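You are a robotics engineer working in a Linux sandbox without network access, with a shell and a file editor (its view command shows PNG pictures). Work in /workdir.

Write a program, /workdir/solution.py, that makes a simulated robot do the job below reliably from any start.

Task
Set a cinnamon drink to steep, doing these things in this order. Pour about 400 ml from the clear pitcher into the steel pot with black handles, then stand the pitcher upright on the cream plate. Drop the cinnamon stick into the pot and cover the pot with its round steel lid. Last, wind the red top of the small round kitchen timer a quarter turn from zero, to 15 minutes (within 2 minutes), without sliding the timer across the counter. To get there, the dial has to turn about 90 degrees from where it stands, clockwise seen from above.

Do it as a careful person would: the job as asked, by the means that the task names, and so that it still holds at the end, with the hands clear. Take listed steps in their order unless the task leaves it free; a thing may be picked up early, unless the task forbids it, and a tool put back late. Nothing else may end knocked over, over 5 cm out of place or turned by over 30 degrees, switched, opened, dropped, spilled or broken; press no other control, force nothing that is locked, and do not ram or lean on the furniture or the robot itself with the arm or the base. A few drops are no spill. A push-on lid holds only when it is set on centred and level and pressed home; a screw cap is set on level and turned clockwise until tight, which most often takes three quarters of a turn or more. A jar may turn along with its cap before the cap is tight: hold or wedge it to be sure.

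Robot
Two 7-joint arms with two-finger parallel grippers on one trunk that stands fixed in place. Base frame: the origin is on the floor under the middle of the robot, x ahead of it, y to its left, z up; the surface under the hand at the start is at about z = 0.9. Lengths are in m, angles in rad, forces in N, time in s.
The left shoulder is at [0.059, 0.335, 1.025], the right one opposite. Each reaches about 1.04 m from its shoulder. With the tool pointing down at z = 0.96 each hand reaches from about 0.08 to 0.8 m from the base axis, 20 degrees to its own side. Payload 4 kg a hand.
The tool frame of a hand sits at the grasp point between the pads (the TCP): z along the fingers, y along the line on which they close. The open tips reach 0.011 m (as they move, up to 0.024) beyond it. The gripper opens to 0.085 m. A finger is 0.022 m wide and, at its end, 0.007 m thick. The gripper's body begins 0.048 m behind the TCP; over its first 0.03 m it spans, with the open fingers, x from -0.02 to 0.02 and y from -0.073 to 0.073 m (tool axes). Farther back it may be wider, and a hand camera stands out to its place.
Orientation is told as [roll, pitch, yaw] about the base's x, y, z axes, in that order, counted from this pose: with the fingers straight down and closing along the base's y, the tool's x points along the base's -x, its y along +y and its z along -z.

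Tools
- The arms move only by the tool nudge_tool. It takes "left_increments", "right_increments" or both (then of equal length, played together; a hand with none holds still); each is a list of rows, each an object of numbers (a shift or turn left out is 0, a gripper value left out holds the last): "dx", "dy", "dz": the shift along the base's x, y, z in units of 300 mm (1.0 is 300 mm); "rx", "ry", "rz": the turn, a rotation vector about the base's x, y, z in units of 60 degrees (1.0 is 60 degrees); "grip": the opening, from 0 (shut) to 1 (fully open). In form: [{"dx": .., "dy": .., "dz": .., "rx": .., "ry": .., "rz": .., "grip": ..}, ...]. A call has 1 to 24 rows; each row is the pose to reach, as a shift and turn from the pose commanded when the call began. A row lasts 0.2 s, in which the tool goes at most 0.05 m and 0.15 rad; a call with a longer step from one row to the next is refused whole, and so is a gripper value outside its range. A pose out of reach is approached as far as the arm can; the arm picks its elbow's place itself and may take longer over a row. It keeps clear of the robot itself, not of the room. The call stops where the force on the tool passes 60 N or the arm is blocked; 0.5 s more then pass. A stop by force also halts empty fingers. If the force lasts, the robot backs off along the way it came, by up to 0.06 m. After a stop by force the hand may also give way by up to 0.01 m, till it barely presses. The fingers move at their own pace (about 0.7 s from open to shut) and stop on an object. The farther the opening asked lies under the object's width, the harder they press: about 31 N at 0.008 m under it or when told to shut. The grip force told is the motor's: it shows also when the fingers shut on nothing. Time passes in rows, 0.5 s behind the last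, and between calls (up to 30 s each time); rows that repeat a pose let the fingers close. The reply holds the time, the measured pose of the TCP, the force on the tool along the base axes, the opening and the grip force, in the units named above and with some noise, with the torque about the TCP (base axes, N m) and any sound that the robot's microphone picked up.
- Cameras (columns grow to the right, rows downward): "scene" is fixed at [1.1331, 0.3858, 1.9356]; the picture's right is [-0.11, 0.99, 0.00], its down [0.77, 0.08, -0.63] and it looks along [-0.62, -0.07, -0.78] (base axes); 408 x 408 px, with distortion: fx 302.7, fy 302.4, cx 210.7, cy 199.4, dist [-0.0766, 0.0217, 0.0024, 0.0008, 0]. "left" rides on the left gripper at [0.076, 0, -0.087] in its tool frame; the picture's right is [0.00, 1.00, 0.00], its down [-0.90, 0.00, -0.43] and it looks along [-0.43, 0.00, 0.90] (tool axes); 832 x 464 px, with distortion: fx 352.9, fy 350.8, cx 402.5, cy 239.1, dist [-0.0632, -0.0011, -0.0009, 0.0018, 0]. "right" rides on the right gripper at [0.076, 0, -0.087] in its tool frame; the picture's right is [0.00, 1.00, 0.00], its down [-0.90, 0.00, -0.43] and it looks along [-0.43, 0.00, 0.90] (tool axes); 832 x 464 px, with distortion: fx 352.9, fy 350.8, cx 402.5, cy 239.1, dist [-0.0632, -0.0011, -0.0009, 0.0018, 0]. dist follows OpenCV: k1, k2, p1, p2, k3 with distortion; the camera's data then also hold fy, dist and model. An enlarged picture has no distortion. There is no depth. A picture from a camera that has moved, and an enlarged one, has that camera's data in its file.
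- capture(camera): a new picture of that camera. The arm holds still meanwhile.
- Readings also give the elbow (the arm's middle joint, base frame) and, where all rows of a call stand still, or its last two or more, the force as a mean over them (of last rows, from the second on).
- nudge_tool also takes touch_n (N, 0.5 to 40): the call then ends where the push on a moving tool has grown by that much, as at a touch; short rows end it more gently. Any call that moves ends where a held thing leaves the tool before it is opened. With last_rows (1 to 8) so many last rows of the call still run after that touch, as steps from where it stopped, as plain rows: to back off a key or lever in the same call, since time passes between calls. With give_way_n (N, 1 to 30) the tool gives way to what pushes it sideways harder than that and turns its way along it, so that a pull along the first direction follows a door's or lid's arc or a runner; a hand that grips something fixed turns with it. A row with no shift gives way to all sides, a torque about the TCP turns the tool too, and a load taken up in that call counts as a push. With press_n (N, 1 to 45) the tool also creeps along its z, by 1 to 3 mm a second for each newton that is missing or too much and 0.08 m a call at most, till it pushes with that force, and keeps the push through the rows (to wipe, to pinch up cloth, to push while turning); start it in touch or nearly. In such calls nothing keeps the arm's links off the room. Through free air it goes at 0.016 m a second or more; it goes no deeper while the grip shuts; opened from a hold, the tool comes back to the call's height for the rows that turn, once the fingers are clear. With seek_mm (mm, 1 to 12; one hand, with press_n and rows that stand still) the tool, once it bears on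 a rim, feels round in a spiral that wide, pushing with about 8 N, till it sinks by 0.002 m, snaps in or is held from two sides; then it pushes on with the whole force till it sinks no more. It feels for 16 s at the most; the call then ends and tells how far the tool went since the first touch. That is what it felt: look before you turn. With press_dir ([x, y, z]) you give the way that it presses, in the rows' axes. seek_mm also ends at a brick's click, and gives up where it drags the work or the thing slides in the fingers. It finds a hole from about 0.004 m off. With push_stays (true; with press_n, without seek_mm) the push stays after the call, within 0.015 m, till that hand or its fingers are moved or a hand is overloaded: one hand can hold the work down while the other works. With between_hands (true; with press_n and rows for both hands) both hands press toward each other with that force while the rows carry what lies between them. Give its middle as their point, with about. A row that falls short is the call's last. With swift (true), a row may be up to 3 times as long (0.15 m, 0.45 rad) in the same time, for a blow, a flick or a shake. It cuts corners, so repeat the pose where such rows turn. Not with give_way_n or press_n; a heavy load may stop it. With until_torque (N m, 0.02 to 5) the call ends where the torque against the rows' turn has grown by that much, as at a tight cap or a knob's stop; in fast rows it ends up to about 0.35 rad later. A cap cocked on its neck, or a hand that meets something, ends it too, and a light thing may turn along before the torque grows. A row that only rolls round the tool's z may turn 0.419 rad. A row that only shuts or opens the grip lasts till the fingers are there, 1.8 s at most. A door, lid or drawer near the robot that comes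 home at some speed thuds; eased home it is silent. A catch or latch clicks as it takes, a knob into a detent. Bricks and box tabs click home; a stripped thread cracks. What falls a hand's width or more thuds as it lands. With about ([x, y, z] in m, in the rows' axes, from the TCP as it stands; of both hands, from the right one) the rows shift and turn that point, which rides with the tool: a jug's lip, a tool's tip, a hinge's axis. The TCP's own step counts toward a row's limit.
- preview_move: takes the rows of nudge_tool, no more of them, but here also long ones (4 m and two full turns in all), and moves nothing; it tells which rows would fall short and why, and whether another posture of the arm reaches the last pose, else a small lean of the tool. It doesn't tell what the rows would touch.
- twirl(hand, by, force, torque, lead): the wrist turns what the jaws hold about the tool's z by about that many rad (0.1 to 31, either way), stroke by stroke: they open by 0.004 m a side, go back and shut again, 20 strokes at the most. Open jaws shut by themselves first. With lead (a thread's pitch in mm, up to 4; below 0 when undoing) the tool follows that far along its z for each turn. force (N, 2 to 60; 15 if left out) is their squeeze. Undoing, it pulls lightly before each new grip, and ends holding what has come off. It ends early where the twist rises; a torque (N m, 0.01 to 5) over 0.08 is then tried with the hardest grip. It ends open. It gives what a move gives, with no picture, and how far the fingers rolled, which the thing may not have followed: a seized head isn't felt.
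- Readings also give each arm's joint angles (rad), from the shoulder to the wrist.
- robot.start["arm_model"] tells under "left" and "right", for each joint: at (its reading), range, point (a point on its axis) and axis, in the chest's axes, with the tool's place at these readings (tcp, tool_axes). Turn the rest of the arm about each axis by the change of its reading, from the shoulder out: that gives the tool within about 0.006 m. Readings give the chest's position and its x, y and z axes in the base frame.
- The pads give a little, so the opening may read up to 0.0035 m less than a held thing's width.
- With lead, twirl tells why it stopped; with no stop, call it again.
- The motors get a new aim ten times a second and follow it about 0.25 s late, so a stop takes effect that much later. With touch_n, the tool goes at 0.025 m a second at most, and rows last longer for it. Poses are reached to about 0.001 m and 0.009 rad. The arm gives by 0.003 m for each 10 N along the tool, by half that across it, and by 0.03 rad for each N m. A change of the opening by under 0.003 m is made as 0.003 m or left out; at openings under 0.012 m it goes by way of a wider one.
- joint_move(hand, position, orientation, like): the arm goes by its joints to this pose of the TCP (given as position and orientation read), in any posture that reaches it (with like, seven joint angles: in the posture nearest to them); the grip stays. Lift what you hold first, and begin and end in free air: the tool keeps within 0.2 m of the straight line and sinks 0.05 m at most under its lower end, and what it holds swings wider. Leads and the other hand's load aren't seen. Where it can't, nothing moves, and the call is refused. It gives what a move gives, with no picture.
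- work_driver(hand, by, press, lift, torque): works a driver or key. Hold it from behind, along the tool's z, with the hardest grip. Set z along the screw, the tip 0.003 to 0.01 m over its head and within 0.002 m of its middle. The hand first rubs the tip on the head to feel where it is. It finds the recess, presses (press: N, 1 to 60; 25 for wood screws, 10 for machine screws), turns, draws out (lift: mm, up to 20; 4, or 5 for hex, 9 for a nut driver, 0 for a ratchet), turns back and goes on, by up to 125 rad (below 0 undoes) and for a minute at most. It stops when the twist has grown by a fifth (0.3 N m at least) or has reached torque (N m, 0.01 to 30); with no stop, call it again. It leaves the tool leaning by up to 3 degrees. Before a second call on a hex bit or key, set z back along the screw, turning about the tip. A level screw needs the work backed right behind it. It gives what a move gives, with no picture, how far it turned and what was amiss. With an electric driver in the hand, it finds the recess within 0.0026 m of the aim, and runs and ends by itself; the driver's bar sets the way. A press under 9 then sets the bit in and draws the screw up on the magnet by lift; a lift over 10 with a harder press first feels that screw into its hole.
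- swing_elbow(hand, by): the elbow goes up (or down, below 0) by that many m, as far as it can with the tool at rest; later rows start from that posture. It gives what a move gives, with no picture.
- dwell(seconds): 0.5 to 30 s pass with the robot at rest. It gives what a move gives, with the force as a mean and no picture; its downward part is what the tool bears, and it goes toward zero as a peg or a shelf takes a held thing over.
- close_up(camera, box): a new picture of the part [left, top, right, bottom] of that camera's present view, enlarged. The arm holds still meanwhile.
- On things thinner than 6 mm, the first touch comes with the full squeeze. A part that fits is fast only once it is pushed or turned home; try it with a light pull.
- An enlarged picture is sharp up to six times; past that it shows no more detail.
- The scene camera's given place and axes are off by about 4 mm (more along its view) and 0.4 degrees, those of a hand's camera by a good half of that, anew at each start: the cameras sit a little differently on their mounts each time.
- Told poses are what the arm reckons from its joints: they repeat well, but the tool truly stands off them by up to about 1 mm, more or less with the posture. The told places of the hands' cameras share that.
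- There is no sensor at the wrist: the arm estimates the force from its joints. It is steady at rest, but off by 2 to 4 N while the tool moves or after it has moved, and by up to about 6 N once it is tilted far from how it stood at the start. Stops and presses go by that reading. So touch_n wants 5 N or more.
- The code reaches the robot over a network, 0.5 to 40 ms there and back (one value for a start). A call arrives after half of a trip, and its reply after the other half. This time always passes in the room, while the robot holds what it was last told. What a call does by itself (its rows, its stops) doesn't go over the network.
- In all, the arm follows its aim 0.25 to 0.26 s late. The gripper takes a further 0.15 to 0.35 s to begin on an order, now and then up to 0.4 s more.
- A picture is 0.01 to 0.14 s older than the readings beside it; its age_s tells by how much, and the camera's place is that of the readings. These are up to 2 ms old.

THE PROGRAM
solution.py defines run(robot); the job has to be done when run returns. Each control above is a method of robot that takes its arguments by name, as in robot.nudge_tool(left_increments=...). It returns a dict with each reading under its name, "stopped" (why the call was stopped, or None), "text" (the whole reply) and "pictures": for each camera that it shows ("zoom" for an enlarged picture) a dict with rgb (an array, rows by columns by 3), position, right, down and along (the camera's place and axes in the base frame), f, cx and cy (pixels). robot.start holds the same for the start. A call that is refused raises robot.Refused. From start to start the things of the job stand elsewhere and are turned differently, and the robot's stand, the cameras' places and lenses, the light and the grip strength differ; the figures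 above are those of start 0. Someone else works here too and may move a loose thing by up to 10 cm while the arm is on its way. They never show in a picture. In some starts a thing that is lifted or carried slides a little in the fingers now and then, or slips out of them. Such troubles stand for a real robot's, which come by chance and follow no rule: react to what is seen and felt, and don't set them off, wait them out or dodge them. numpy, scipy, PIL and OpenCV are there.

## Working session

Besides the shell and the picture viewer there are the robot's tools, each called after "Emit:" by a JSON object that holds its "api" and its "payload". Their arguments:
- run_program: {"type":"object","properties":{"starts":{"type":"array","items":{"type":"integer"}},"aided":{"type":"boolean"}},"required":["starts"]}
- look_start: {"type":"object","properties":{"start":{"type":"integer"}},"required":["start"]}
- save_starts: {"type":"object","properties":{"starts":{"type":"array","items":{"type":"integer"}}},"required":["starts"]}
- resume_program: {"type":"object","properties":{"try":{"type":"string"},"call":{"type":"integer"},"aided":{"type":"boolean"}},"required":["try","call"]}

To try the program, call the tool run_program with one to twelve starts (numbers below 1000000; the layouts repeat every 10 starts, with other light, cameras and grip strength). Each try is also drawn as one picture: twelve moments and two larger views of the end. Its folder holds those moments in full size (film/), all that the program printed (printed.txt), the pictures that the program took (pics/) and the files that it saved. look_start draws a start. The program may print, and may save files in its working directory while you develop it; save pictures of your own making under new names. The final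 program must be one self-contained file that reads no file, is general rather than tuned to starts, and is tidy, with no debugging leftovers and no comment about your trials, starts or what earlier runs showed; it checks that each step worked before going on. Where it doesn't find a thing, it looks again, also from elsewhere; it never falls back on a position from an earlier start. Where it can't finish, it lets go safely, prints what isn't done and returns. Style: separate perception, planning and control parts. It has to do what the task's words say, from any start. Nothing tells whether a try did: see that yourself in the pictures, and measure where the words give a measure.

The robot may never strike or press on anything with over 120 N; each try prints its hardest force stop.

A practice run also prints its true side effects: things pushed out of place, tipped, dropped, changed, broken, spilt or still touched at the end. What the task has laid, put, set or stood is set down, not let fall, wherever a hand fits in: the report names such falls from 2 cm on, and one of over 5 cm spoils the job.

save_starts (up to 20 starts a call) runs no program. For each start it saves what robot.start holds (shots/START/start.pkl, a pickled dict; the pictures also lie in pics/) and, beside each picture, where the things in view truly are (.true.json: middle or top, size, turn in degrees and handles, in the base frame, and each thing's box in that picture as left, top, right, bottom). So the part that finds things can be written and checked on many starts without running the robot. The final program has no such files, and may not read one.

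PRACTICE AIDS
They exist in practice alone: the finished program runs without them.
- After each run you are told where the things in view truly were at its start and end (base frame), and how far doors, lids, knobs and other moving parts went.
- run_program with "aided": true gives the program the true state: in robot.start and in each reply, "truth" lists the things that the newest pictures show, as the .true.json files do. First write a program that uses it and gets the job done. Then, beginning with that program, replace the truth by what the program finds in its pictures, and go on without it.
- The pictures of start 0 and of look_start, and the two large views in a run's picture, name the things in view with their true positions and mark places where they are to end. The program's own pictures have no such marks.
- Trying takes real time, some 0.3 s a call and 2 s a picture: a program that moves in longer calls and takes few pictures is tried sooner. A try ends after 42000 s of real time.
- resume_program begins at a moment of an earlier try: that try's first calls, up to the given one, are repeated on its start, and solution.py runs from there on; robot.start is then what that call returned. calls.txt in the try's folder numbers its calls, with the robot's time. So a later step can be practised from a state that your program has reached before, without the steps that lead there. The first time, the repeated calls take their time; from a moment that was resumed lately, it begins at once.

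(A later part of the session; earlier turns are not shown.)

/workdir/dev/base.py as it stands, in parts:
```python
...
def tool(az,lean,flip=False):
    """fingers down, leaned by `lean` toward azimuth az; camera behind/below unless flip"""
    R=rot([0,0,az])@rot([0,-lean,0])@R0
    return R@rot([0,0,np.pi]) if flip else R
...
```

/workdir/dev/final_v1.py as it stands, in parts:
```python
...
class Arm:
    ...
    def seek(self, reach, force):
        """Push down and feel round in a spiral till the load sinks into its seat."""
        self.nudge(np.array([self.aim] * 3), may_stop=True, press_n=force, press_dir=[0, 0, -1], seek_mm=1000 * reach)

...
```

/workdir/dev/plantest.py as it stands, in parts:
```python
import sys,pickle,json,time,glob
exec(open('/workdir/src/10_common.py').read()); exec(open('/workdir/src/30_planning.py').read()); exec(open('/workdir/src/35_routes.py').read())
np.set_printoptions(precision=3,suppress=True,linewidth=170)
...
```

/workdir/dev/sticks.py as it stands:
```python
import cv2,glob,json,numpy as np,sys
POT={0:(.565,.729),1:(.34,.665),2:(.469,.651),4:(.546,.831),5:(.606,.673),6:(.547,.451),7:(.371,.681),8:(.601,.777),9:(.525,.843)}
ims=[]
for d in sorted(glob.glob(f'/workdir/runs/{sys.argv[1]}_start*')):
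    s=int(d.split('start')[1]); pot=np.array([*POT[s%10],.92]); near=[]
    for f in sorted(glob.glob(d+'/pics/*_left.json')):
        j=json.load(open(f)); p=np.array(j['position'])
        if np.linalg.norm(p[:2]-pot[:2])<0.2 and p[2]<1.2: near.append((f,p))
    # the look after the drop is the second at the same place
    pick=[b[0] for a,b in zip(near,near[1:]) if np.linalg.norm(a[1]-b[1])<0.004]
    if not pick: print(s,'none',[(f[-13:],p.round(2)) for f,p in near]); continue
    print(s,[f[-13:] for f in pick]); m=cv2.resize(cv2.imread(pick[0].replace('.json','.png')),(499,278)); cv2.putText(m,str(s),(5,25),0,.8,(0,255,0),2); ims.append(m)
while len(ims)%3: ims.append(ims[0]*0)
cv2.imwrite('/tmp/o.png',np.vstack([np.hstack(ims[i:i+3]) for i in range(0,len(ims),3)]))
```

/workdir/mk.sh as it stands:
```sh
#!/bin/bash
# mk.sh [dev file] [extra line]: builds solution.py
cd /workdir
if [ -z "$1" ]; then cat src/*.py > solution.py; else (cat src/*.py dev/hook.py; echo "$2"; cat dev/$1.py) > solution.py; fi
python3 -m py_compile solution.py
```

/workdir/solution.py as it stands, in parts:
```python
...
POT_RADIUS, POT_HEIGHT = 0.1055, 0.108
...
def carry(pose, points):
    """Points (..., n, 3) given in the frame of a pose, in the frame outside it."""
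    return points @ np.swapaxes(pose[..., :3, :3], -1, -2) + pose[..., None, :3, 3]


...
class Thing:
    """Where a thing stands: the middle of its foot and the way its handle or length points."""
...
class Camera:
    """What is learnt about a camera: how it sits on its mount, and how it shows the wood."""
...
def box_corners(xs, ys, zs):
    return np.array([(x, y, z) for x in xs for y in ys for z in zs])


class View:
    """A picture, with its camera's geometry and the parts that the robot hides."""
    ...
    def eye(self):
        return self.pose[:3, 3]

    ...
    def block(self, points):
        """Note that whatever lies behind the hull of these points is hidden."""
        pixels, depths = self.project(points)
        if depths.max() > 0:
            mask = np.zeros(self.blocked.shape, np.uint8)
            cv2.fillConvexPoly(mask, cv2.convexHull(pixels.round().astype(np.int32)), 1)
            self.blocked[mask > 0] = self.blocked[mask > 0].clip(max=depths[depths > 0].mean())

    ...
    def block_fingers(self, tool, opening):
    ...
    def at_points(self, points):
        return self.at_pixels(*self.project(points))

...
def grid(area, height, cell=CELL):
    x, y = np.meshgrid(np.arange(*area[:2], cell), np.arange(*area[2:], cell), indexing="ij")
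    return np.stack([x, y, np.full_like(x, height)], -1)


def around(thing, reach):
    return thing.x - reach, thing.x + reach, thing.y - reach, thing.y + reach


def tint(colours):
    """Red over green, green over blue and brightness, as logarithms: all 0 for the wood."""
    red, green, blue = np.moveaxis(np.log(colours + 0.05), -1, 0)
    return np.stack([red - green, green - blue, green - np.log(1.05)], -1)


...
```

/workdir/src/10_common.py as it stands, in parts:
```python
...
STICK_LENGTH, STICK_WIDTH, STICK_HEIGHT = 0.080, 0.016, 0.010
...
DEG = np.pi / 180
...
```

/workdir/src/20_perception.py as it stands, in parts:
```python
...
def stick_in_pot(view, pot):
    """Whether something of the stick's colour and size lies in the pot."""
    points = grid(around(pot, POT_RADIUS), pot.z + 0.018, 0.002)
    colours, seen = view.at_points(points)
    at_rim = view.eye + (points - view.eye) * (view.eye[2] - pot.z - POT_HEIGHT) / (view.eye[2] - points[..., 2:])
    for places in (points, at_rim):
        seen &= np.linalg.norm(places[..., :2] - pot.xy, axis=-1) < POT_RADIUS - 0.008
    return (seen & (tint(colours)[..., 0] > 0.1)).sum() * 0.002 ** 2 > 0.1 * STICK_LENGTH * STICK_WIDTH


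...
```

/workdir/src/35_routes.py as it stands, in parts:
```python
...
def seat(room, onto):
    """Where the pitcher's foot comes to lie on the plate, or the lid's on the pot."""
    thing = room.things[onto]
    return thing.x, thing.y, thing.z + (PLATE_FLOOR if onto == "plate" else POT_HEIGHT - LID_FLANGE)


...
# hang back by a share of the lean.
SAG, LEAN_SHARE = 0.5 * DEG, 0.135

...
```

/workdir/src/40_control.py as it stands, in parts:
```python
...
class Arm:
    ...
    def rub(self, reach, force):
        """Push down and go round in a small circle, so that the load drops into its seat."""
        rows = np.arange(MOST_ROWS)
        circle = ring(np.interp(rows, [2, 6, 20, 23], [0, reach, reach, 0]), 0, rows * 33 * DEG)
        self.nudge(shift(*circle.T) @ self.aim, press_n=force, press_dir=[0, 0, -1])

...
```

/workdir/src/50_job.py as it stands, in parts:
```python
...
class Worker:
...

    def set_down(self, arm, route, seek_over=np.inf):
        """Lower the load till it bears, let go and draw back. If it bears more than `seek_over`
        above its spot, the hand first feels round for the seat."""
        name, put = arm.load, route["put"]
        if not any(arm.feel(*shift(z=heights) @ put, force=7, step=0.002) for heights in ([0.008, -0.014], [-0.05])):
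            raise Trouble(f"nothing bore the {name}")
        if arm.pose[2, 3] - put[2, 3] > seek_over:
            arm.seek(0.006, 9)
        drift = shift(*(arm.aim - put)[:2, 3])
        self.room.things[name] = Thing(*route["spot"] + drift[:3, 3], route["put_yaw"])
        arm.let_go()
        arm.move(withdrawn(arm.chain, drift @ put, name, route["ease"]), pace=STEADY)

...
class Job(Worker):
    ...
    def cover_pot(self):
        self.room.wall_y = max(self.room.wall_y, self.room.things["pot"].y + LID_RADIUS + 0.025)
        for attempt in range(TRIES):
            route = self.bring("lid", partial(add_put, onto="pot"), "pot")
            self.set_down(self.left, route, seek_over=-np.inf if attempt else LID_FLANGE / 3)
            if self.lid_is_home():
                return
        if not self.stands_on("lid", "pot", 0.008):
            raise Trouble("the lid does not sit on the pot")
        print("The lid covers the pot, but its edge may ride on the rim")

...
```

```bash
cd /workdir && python3 - <<'E'
import re
p='src/50_job.py'; s=open(p).read()
s=s.replace('''    def set_down(self, arm, route, seek_over=np.inf):
        """Lower the load till it bears, let go and draw back. If it bears more than `seek_over`
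        above its spot, the hand first feels round for the seat."""''','''    def set_down(self, arm, route, rub_over=np.inf):
        """Lower the load till it bears, let go and draw back. If it bears more than `rub_over`
        above its spot, the hand first rubs it into its seat."""''')
s=s.replace('''> seek_over:
            arm.seek(0.006, 9)''','''> rub_over:
            arm.rub(reach=0.01, force=9)''')
s=s.replace('seek_over=-np.inf','rub_over=-np.inf')
open(p,'w').write(s)
p='src/35_routes.py'; s=open(p).read()
s=s.replace('0.5 * DEG, 0.135','0.5 * DEG, 0.1')
open(p,'w').write(s)
E
grep -n "seek" src/*.py; python3 dev/sticks.py 034; grep -n "def tint" -A8 src/20_perception.py; sed -n 1,110p src/20_perception.py
```

```text
200 ['123_left.json', '124_left.json']
201 ['128_left.json', '129_left.json']
202 ['118_left.json', '119_left.json']
204 ['129_left.json', '130_left.json']
205 ['145_left.json', '146_left.json']
206 ['128_left.json', '129_left.json']
207 ['117_left.json', '118_left.json']
208 ['120_left.json', '121_left.json']
209 ['120_left.json', '121_left.json']
218 ['119_left.json', '120_left.json']
110:def tint(colours):
111-    """Red over green, green over blue and brightness, as logarithms: all 0 for the wood."""
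112-    red, green, blue = np.moveaxis(np.log(colours + 0.05), -1, 0)
113-    return np.stack([red - green, green - blue, green - np.log(1.05)], -1)
114-
115-
116-def likeness(colours, low, high):
117-    """From 1 for colours whose tint lies between the bounds down to 0 for those far outside."""
118-    tints = tint(colours)
# ======================================================================================
# Perception
# ======================================================================================

SEARCH_AREA = (0.14, 0.98, -0.52, 1.04)
CELL = 0.004


@dataclass
class Camera:
    """What is learnt about a camera: how it sits on its mount, and how it shows the wood."""
    slack: tuple
    offsets: np.ndarray = field(default_factory=lambda: np.zeros(6))
    mount: np.ndarray = field(default_factory=lambda: np.eye(4))
    wood: np.ndarray = field(default_factory=lambda: np.ones(3))

    def seat(self, offsets):
        """Set the mount from three shifts and three turns, in units of their slack."""
        self.offsets = offsets
        self.mount = shift(*offsets[:3] * self.slack[0]) @ turn(*offsets[3:] * self.slack[1])


def box_corners(xs, ys, zs):
    return np.array([(x, y, z) for x in xs for y in ys for z in zs])


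class View:
    """A picture, with its camera's geometry and the parts that the robot hides."""

    def __init__(self, picture, camera):
        self.camera = camera
        self.rgb = cv2.GaussianBlur(np.asarray(picture["rgb"], np.float32), (0, 0), 0.7)
        self.size = np.array(self.rgb.shape[1::-1])
        self.told = shift(*picture["position"])
        axes = np.transpose([picture["right"], picture["down"], picture["along"]])
        self.told[:3, :3] = Rotation.from_matrix(axes).as_matrix()
        self.focal = np.array([picture["f"], picture.get("fy", picture["f"])])
        self.centre = np.array([picture["cx"], picture["cy"]])
        self.distortion = picture.get("dist", np.zeros(5))
        self.blocked = np.full(self.rgb.shape[:2], 99, np.float32)

    @property
    def pose(self):
        return self.told @ self.camera.mount

    @property
    def eye(self):
        return self.pose[:3, 3]

    def project(self, points):
        """Pixels and depths of points; what is far outside the lens's field gets depth -1."""
        pose = self.pose
        x, y, depth = np.moveaxis((points - pose[:3, 3]) @ pose[:3, :3], -1, 0)
        x, y = x / depth.clip(1e-3), y / depth.clip(1e-3)
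        spread = np.hypot(x, y)
        x, y = x / (spread / 1.9).clip(1), y / (spread / 1.9).clip(1)
        k1, k2, p1, p2, k3 = self.distortion
        r2 = x * x + y * y
        gain = 1 + r2 * (k1 + r2 * (k2 + r2 * k3))
        bent = np.stack([x * gain + 2 * p1 * x * y + p2 * (r2 + 2 * x * x),
                         y * gain + 2 * p2 * x * y + p1 * (r2 + 2 * y * y)], -1)
        return self.centre + self.focal * bent, np.where(spread < 1.9, depth, -1)

    def block(self, points):
        """Note that whatever lies behind the hull of these points is hidden."""
        pixels, depths = self.project(points)
        if depths.max() > 0:
            mask = np.zeros(self.blocked.shape, np.uint8)
            cv2.fillConvexPoly(mask, cv2.convexHull(pixels.round().astype(np.int32)), 1)
            self.blocked[mask > 0] = self.blocked[mask > 0].clip(max=depths[depths > 0].mean())

    def block_balls(self, spheres):
        for *centre, radius in spheres:
            self.block(centre + ring(radius, 0, all_round(12)) @ self.told[:3, :3].T)

    def block_fingers(self, tool, opening):
        inner = opening / 2
        tip = FINGER_REACH - 0.013 * (opening / FULL_OPENING) ** 2
        for side in (-1, 1):
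            for xs, ys, zs in (((-0.014, 0.014), (inner - 0.003, inner + 0.011), (tip - 0.04, tip + 0.002)),
                               ((-0.02, 0.018), (inner - 0.006, inner + 0.025), (tip - 0.062, tip - 0.04)),
                               ((-0.02, 0.022), (0, 0.075), (-0.075, -0.05))):
                self.block(carry(tool, box_corners(xs, side * np.array(ys), zs)))

    def at_pixels(self, pixels, depths):
        """Colours at a 2-d array of pixels, with the wood as (1, 1, 1), and which are in sight."""
        pixels = pixels.astype(np.float32)
        colours = cv2.remap(self.rgb, pixels, None, cv2.INTER_LINEAR) / self.camera.wood
        front = cv2.remap(self.blocked, pixels, None, cv2.INTER_NEAREST)
        inside = ((pixels >= 1) & (pixels <= self.size - 2)).all(-1)
        return colours, inside & (depths > 0) & (depths < front)

    def at_points(self, points):
        return self.at_pixels(*self.project(points))

    def grain(self, point):
        """The size of a pixel at a point."""
        return np.linalg.norm(point - self.eye) / self.focal[0]


def grid(area, height, cell=CELL):
    x, y = np.meshgrid(np.arange(*area[:2], cell), np.arange(*area[2:], cell), indexing="ij")
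    return np.stack([x, y, np.full_like(x, height)], -1)


def around(thing, reach):
    return thing.x - reach, thing.x + reach, thing.y - reach, thing.y + reach


def tint(colours):
```

View /tmp/o.png

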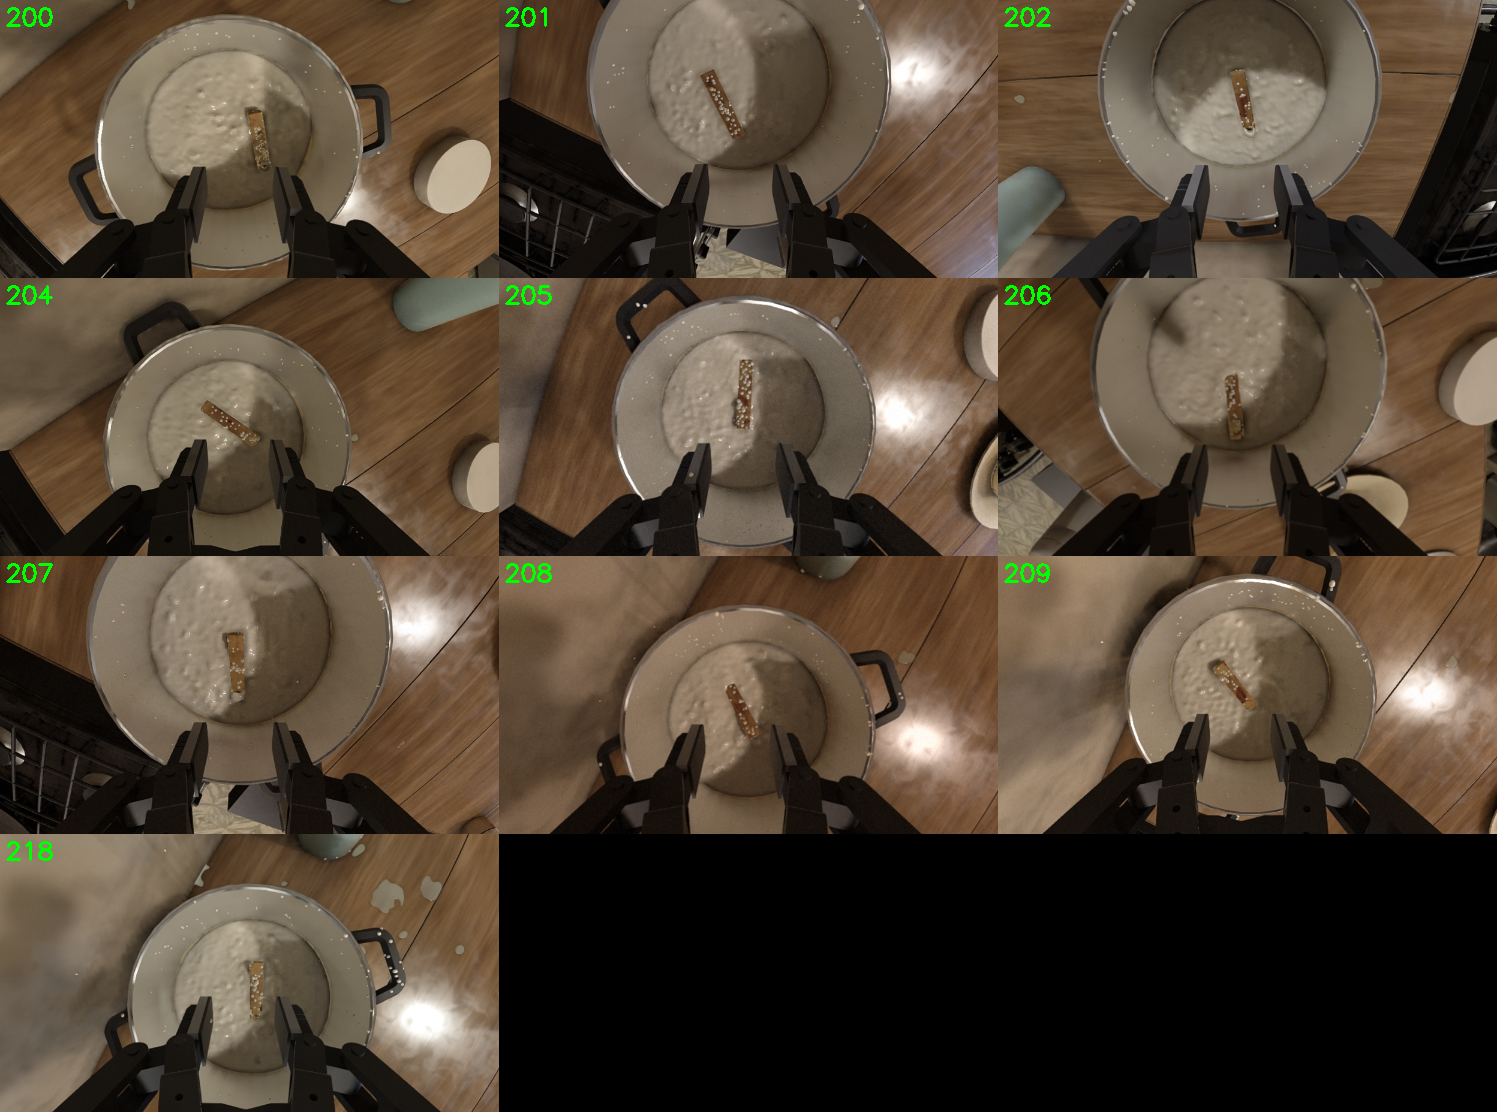

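```bash
cd /workdir && ./mk.sh && cat > /tmp/st.py <<'E'
import sys,json,glob; sys.path.insert(0,'/workdir')
from solution import *
from PIL import Image
POT={0:(.565,.729),1:(.34,.665),2:(.469,.651),4:(.546,.831),5:(.606,.673),6:(.547,.451),7:(.371,.681),8:(.601,.777),9:(.525,.843)}
K={200:123,201:128,202:118,204:129,205:145,206:128,207:117,208:120,209:120,218:119}
def load(f,cam):
    j=json.load(open(f)); j['rgb']=np.array(Image.open(f.replace('.json','.png')).convert('RGB')); return View(j,cam)
for s,k in K.items():
    d=f'/workdir/runs/034_start{s}/pics'; pot=Thing(*POT[s%10]); cam=Camera((.002,.005))
    fs=sorted(glob.glob(d+'/*_left.json'))
    # wood from the first left pictures
    cols=[]
    for f in fs[:5]:
        v=load(f,cam); c,seen=v.at_points(grid((.35,.7,-.1,.6),.9,.01)); cols.append(c[seen])
    cam.wood=np.median(np.concatenate(cols),0)
    i=fs.index(f'{d}/{k:03d}_left.json')
    for f in (fs[i-1],fs[i+1]):
        view=load(f,cam)
        ax=view.told[:3,:3]@np.array([[0,1,0],[-.9,0,-.43],[-.43,0,.9]]); tool=np.eye(4); tool[:3,:3]=Rotation.from_matrix(ax).as_matrix(); tool[:3,3]=view.told[:3,3]-ax@[.076,0,-.087]
        held=f==fs[i-1]
        view.block_fingers(tool,0.015 if held else 0.04)
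        if held: view.block(carry(tool,box_corners((-.05,.05),(-.015,.015),(0,.035))))
        points = grid(around(pot, POT_RADIUS), pot.z + 0.018, 0.002)
        colours, seen = view.at_points(points)
        at_rim = view.eye + (points - view.eye) * (view.eye[2] - pot.z - POT_HEIGHT) / (view.eye[2] - points[..., 2:])
        for places in (points, at_rim):
            seen &= np.linalg.norm(places[..., :2] - pot.xy, axis=-1) < POT_RADIUS - 0.008
        r=tint(colours)[...,0][seen]; m=np.median(r)
        print(s,'held' if held else 'drop','med %.2f'%m,'old',(r>.1).sum()*4,[(t,int((r>m+t).sum()*4)) for t in (.1,.15,.2,.25)])
E
python3 /tmp/st.py
```

```text
200 held med -0.20 old 0 [(0.1, 1224), (0.15, 64), (0.2, 0), (0.25, 0)]
200 drop med -0.20 old 20 [(0.1, 2180), (0.15, 720), (0.2, 352), (0.25, 140)]
201 held med -0.21 old 0 [(0.1, 3388), (0.15, 376), (0.2, 36), (0.25, 0)]
201 drop med -0.19 old 180 [(0.1, 3056), (0.15, 1112), (0.2, 608), (0.25, 392)]
202 held med -0.14 old 0 [(0.1, 16), (0.15, 0), (0.2, 0), (0.25, 0)]
202 drop med -0.18 old 140 [(0.1, 1712), (0.15, 740), (0.2, 368), (0.25, 188)]
204 held med -0.20 old 0 [(0.1, 1224), (0.15, 280), (0.2, 28), (0.25, 0)]
204 drop med -0.19 old 96 [(0.1, 1708), (0.15, 792), (0.2, 488), (0.25, 280)]
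205 held med -0.20 old 0 [(0.1, 456), (0.15, 24), (0.2, 0), (0.25, 0)]
205 drop med -0.19 old 88 [(0.1, 988), (0.15, 452), (0.2, 260), (0.25, 124)]
206 held med -0.16 old 0 [(0.1, 1680), (0.15, 192), (0.2, 4), (0.25, 0)]
206 drop med -0.16 old 316 [(0.1, 2852), (0.15, 968), (0.2, 620), (0.25, 364)]
207 held med -0.20 old 0 [(0.1, 3844), (0.15, 188), (0.2, 8), (0.25, 0)]
207 drop med -0.19 old 116 [(0.1, 4348), (0.15, 1136), (0.2, 772), (0.25, 416)]
208 held med -0.16 old 0 [(0.1, 224), (0.15, 4), (0.2, 0), (0.25, 0)]
208 drop med -0.17 old 104 [(0.1, 1336), (0.15, 740), (0.2, 424), (0.25, 180)]
209 held med -0.16 old 0 [(0.1, 688), (0.15, 124), (0.2, 0), (0.25, 0)]
209 drop med -0.16 old 280 [(0.1, 1540), (0.15, 796), (0.2, 488), (0.25, 312)]
218 held med -0.18 old 0 [(0.1, 0), (0.15, 0), (0.2, 0), (0.25, 0)]
218 drop med -0.19 old 0 [(0.1, 836), (0.15, 516), (0.2, 156), (0.25, 4)]
```

```bash
cd /workdir && python3 - <<'E'
p='src/20_perception.py'; s=open(p).read()
s=s.replace('''    """Whether something of the stick's colour and size lies in the pot."""''','''    """Whether something redder than the rest, and large enough for the stick, lies in the pot."""''')
s=s.replace('''    return (seen & (tint(colours)[..., 0] > 0.1)).sum() * 0.002 ** 2 > 0.1 * STICK_LENGTH * STICK_WIDTH
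''','''    redness = tint(colours)[seen, 0]
    area = seen.any() and (redness > np.median(redness) + 0.2).sum() * 0.002 ** 2
    return area > 0.07 * STICK_LENGTH * STICK_WIDTH
''')
open(p,'w').write(s)
E
./mk.sh x_dry
```

```text
(no output)
```

Emit:
{"api": "run_program", "payload": {"starts": [90,92,94,95,97,99,108,121], "aided": true}}

```text
start 90: the program ran to its end; ended at 205 s after 120 calls; force stops 0; side effects: none; picture: runs/037_start90/film.png
truly, at the start (base frame, m): plastic pitcher middle [0.318, 0.234, 1.0], turned 180.0 degrees; steel pot middle [0.565, 0.729, 0.954], turned 164.0 degrees; plastic plate middle [0.603, 0.283, 0.909], turned -4.0 degrees; cinnamon stick middle [0.541, 0.087, 0.905], turned -7.0 degrees; steel pot lid middle [0.551, -0.123, 0.919], turned -175.0 degrees; dial middle [0.28, -0.058, 0.948], turned to 0.0 degrees (shut 0.0, open 355.0); kitchen timer middle [0.28, -0.058, 0.917], turned 164.0 degrees
truly, at the end (base frame, m): plastic pitcher middle [0.613, 0.268, 1.005], turned 143.0 degrees; steel pot middle [0.565, 0.729, 0.954], turned 164.0 degrees; plastic plate middle [0.603, 0.283, 0.909], turned -4.0 degrees; steel pot lid middle [0.566, 0.729, 1.023], turned -95.0 degrees; dial middle [0.28, -0.058, 0.948], turned to 90.4 degrees (shut 0.0, open 355.0); kitchen timer middle [0.28, -0.058, 0.917], turned 164.0 degrees
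truly, parts that move: dial turns from 0 (shut) to 355 (open) degrees: 0 at the start, 0 to 91.5 on the way, 90.4 at the end; front right burner knob turns from 0 (shut) to 160 (open) degrees: -0 at the start, -0 to -0 on the way, -0 at the end

start 92: the program ran to its end; ended at 255 s after 157 calls; force stops 0; side effects: none; picture: runs/037_start92/film.png
truly, at the start (base frame, m): plastic pitcher middle [0.403, 0.119, 1.0], turned -119.0 degrees; steel pot middle [0.469, 0.651, 0.954], turned -82.0 degrees; plastic plate middle [0.67, 0.09, 0.909], turned 88.0 degrees; cinnamon stick middle [0.221, 0.221, 0.905], turned 23.0 degrees; steel pot lid middle [0.635, -0.263, 0.919], turned 118.0 degrees; dial middle [0.302, -0.327, 0.948], turned to 0.0 degrees (shut 0.0, open 355.0); kitchen timer middle [0.302, -0.327, 0.917], turned 85.0 degrees
truly, at the end (base frame, m): plastic pitcher middle [0.668, 0.073, 1.005], turned 106.0 degrees; steel pot middle [0.472, 0.648, 0.954], turned -79.0 degrees; plastic plate middle [0.67, 0.09, 0.909], turned 88.0 degrees; steel pot lid middle [0.472, 0.649, 1.023], turned -143.0 degrees; dial middle [0.302, -0.327, 0.948], turned to 90.5 degrees (shut 0.0, open 355.0); kitchen timer middle [0.302, -0.327, 0.917], turned 85.0 degrees
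truly, parts that move: dial turns from 0 (shut) to 355 (open) degrees: 0 at the start, 0 to 92.4 on the way, 90.5 at the end; front right burner knob turns from 0 (shut) to 160 (open) degrees: -0 at the start, -0 to -0 on the way, -0 at the end

start 94: the program ran to its end; ended at 239 s after 141 calls; force stops 0; side effects: none; picture: runs/037_start94/film.png
truly, at the start (base frame, m): plastic pitcher middle [0.419, 0.339, 1.0], turned -137.0 degrees; steel pot middle [0.546, 0.831, 0.954], turned 90.0 degrees; plastic plate middle [0.653, 0.399, 0.909], turned 5.0 degrees; cinnamon stick middle [0.603, 0.231, 0.905], turned -163.0 degrees; steel pot lid middle [0.52, -0.05, 0.919], turned 107.0 degrees; dial middle [0.368, 0.162, 0.948], turned to 0.0 degrees (shut 0.0, open 355.0); kitchen timer middle [0.368, 0.162, 0.917], turned -83.0 degrees
truly, at the end (base frame, m): plastic pitcher middle [0.667, 0.391, 1.005], turned 173.0 degrees; steel pot middle [0.546, 0.831, 0.954], turned 90.0 degrees; plastic plate middle [0.653, 0.399, 0.909], turned 5.0 degrees; steel pot lid middle [0.548, 0.831, 1.023], turned -173.0 degrees; dial middle [0.368, 0.163, 0.948], turned to 90.5 degrees (shut 0.0, open 355.0); kitchen timer middle [0.368, 0.163, 0.917], turned -84.0 degrees
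truly, parts that move: dial turns from 0 (shut) to 355 (open) degrees: 0 at the start, 0 to 92.3 on the way, 90.5 at the end; front right burner knob turns from 0 (shut) to 160 (open) degrees: -0 at the start, -0 to -0 on the way, -0 at the end

start 95: the program ran to its end; ended at 256 s after 147 calls; force stops 0; side effects: none; picture: runs/037_start95/film.png
truly, at the start (base frame, m): plastic pitcher middle [0.485, 0.336, 1.0], turned -91.0 degrees; steel pot middle [0.606, 0.673, 0.954], turned -115.0 degrees; plastic plate middle [0.746, 0.26, 0.909], turned 0.0 degrees; cinnamon stick middle [0.321, 0.125, 0.905], turned -64.0 degrees; steel pot lid middle [0.654, -0.199, 0.919], turned -167.0 degrees; dial middle [0.421, -0.109, 0.948], turned to 0.0 degrees (shut 0.0, open 355.0); kitchen timer middle [0.421, -0.109, 0.917], turned -99.0 degrees
truly, at the end (base frame, m): plastic pitcher middle [0.743, 0.281, 1.005], turned -90.0 degrees; steel pot middle [0.607, 0.666, 0.954], turned -111.0 degrees; plastic plate middle [0.746, 0.26, 0.909], turned 0.0 degrees; steel pot lid middle [0.606, 0.668, 1.023], turned -88.0 degrees; dial middle [0.421, -0.109, 0.948], turned to 89.6 degrees (shut 0.0, open 355.0); kitchen timer middle [0.421, -0.109, 0.917], turned -99.0 degrees
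truly, parts that move: dial turns from 0 (shut) to 355 (open) degrees: 0 at the start, 0 to 92 on the way, 89.6 at the end

start 97: the program ran to its end; ended at 204 s after 117 calls; force stops 0; side effects: none; picture: runs/037_start97/film.png
truly, at the start (base frame, m): plastic pitcher middle [0.326, 0.306, 1.0], turned -154.0 degrees; steel pot middle [0.371, 0.681, 0.954], turned -126.0 degrees; plastic plate middle [0.62, 0.334, 0.909], turned 70.0 degrees; cinnamon stick middle [0.439, 0.178, 0.905], turned 116.0 degrees; steel pot lid middle [0.437, -0.16, 0.919], turned -15.0 degrees; dial middle [0.296, 0.05, 0.948], turned to 0.0 degrees (shut 0.0, open 355.0); kitchen timer middle [0.296, 0.05, 0.917], turned 111.0 degrees
truly, at the end (base frame, m): plastic pitcher middle [0.633, 0.325, 1.005], turned 168.0 degrees; steel pot middle [0.371, 0.681, 0.954], turned -126.0 degrees; plastic plate middle [0.62, 0.334, 0.909], turned 70.0 degrees; steel pot lid middle [0.372, 0.681, 1.023], turned 85.0 degrees; dial middle [0.296, 0.05, 0.948], turned to 89.9 degrees (shut 0.0, open 355.0); kitchen timer middle [0.296, 0.05, 0.917], turned 111.0 degrees
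truly, parts that move: dial turns from 0 (shut) to 355 (open) degrees: 0 at the start, 0 to 91.5 on the way, 89.9 at the end; front right burner knob turns from 0 (shut) to 160 (open) degrees: -0 at the start, -0 to -0 on the way, -0 at the end; back right burner knob turns from 0 (shut) to 160 (open) degrees: 0 at the start, 0 to 0 on the way, 0 at the end

start 99: the program ran to its end; ended at 241 s after 142 calls; force stops 0; side effects: none; picture: runs/037_start99/film.png
truly, at the start (base frame, m): plastic pitcher middle [0.413, 0.39, 1.0], turned -86.0 degrees; steel pot middle [0.525, 0.843, 0.954], turned 11.0 degrees; plastic plate middle [0.607, 0.311, 0.909], turned 94.0 degrees; cinnamon stick middle [0.395, 0.155, 0.905], turned 97.0 degrees; steel pot lid middle [0.672, 0.05, 0.919], turned 65.0 degrees; dial middle [0.35, 0.016, 0.948], turned to 0.0 degrees (shut 0.0, open 355.0); kitchen timer middle [0.35, 0.016, 0.917], turned 27.0 degrees
truly, at the end (base frame, m): plastic pitcher middle [0.613, 0.294, 1.005], turned 131.0 degrees; steel pot middle [0.524, 0.838, 0.954], turned 13.0 degrees; plastic plate middle [0.607, 0.311, 0.909], turned 94.0 degrees; steel pot lid middle [0.525, 0.839, 1.023], turned 142.0 degrees; dial middle [0.35, 0.016, 0.948], turned to 88.3 degrees (shut 0.0, open 355.0); kitchen timer middle [0.35, 0.016, 0.917], turned 27.0 degrees
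truly, parts that move: dial turns from 0 (shut) to 355 (open) degrees: 0 at the start, 0 to 90.1 on the way, 88.3 at the end; front right burner knob turns from 0 (shut) to 160 (open) degrees: -0 at the start, -0 to -0 on the way, -0 at the end

start 108: the program ran to its end; ended at 212 s after 122 calls; force stops 0; side effects: none; picture: runs/037_start108/film.png
truly, at the start (base frame, m): plastic pitcher middle [0.319, 0.21, 1.0], turned -81.0 degrees; steel pot middle [0.601, 0.777, 0.954], turned 139.0 degrees; plastic plate middle [0.538, 0.271, 0.909], turned -179.0 degrees; cinnamon stick middle [0.566, 0.053, 0.905], turned -128.0 degrees; steel pot lid middle [0.548, -0.245, 0.919], turned 15.0 degrees; dial middle [0.361, -0.206, 0.948], turned to 0.0 degrees (shut 0.0, open 355.0); kitchen timer middle [0.361, -0.206, 0.917], turned 170.0 degrees
truly, at the end (base frame, m): plastic pitcher middle [0.528, 0.284, 1.005], turned -75.0 degrees; steel pot middle [0.606, 0.774, 0.954], turned 142.0 degrees; plastic plate middle [0.538, 0.271, 0.909], turned -179.0 degrees; steel pot lid middle [0.605, 0.776, 1.023], turned 117.0 degrees; dial middle [0.36, -0.206, 0.948], turned to 90.7 degrees (shut 0.0, open 355.0); kitchen timer middle [0.36, -0.206, 0.917], turned 169.0 degrees
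truly, parts that move: dial turns from 0 (shut) to 355 (open) degrees: 0 at the start, 0 to 92.4 on the way, 90.7 at the end

start 121: the program ran to its end; ended at 233 s after 133 calls; force stops 0; side effects: none; picture: runs/037_start121/film.png
truly, at the start (base frame, m): plastic pitcher middle [0.252, 0.313, 1.0], turned 76.0 degrees; steel pot middle [0.34, 0.665, 0.954], turned -117.0 degrees; plastic plate middle [0.588, 0.112, 0.909], turned -161.0 degrees; cinnamon stick middle [0.279, 0.061, 0.905], turned 119.0 degrees; steel pot lid middle [0.49, -0.209, 0.919], turned 163.0 degrees; dial middle [0.4, -0.011, 0.948], turned to 0.0 degrees (shut 0.0, open 355.0); kitchen timer middle [0.4, -0.011, 0.917], turned -137.0 degrees
truly, at the end (base frame, m): plastic pitcher middle [0.563, 0.114, 1.005], turned -11.0 degrees; steel pot middle [0.339, 0.661, 0.954], turned -111.0 degrees; plastic plate middle [0.588, 0.112, 0.909], turned -162.0 degrees; steel pot lid middle [0.338, 0.662, 1.023], turned -96.0 degrees; dial middle [0.4, -0.011, 0.948], turned to 90.1 degrees (shut 0.0, open 355.0); kitchen timer middle [0.4, -0.011, 0.917], turned -138.0 degrees
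truly, parts that move: dial turns from 0 (shut) to 355 (open) degrees: 0 at the start, 0 to 91.7 on the way, 90.1 at the end; front right burner knob turns from 0 (shut) to 160 (open) degrees: -0 at the start, -0 to -0 on the way, -0 at the end
```

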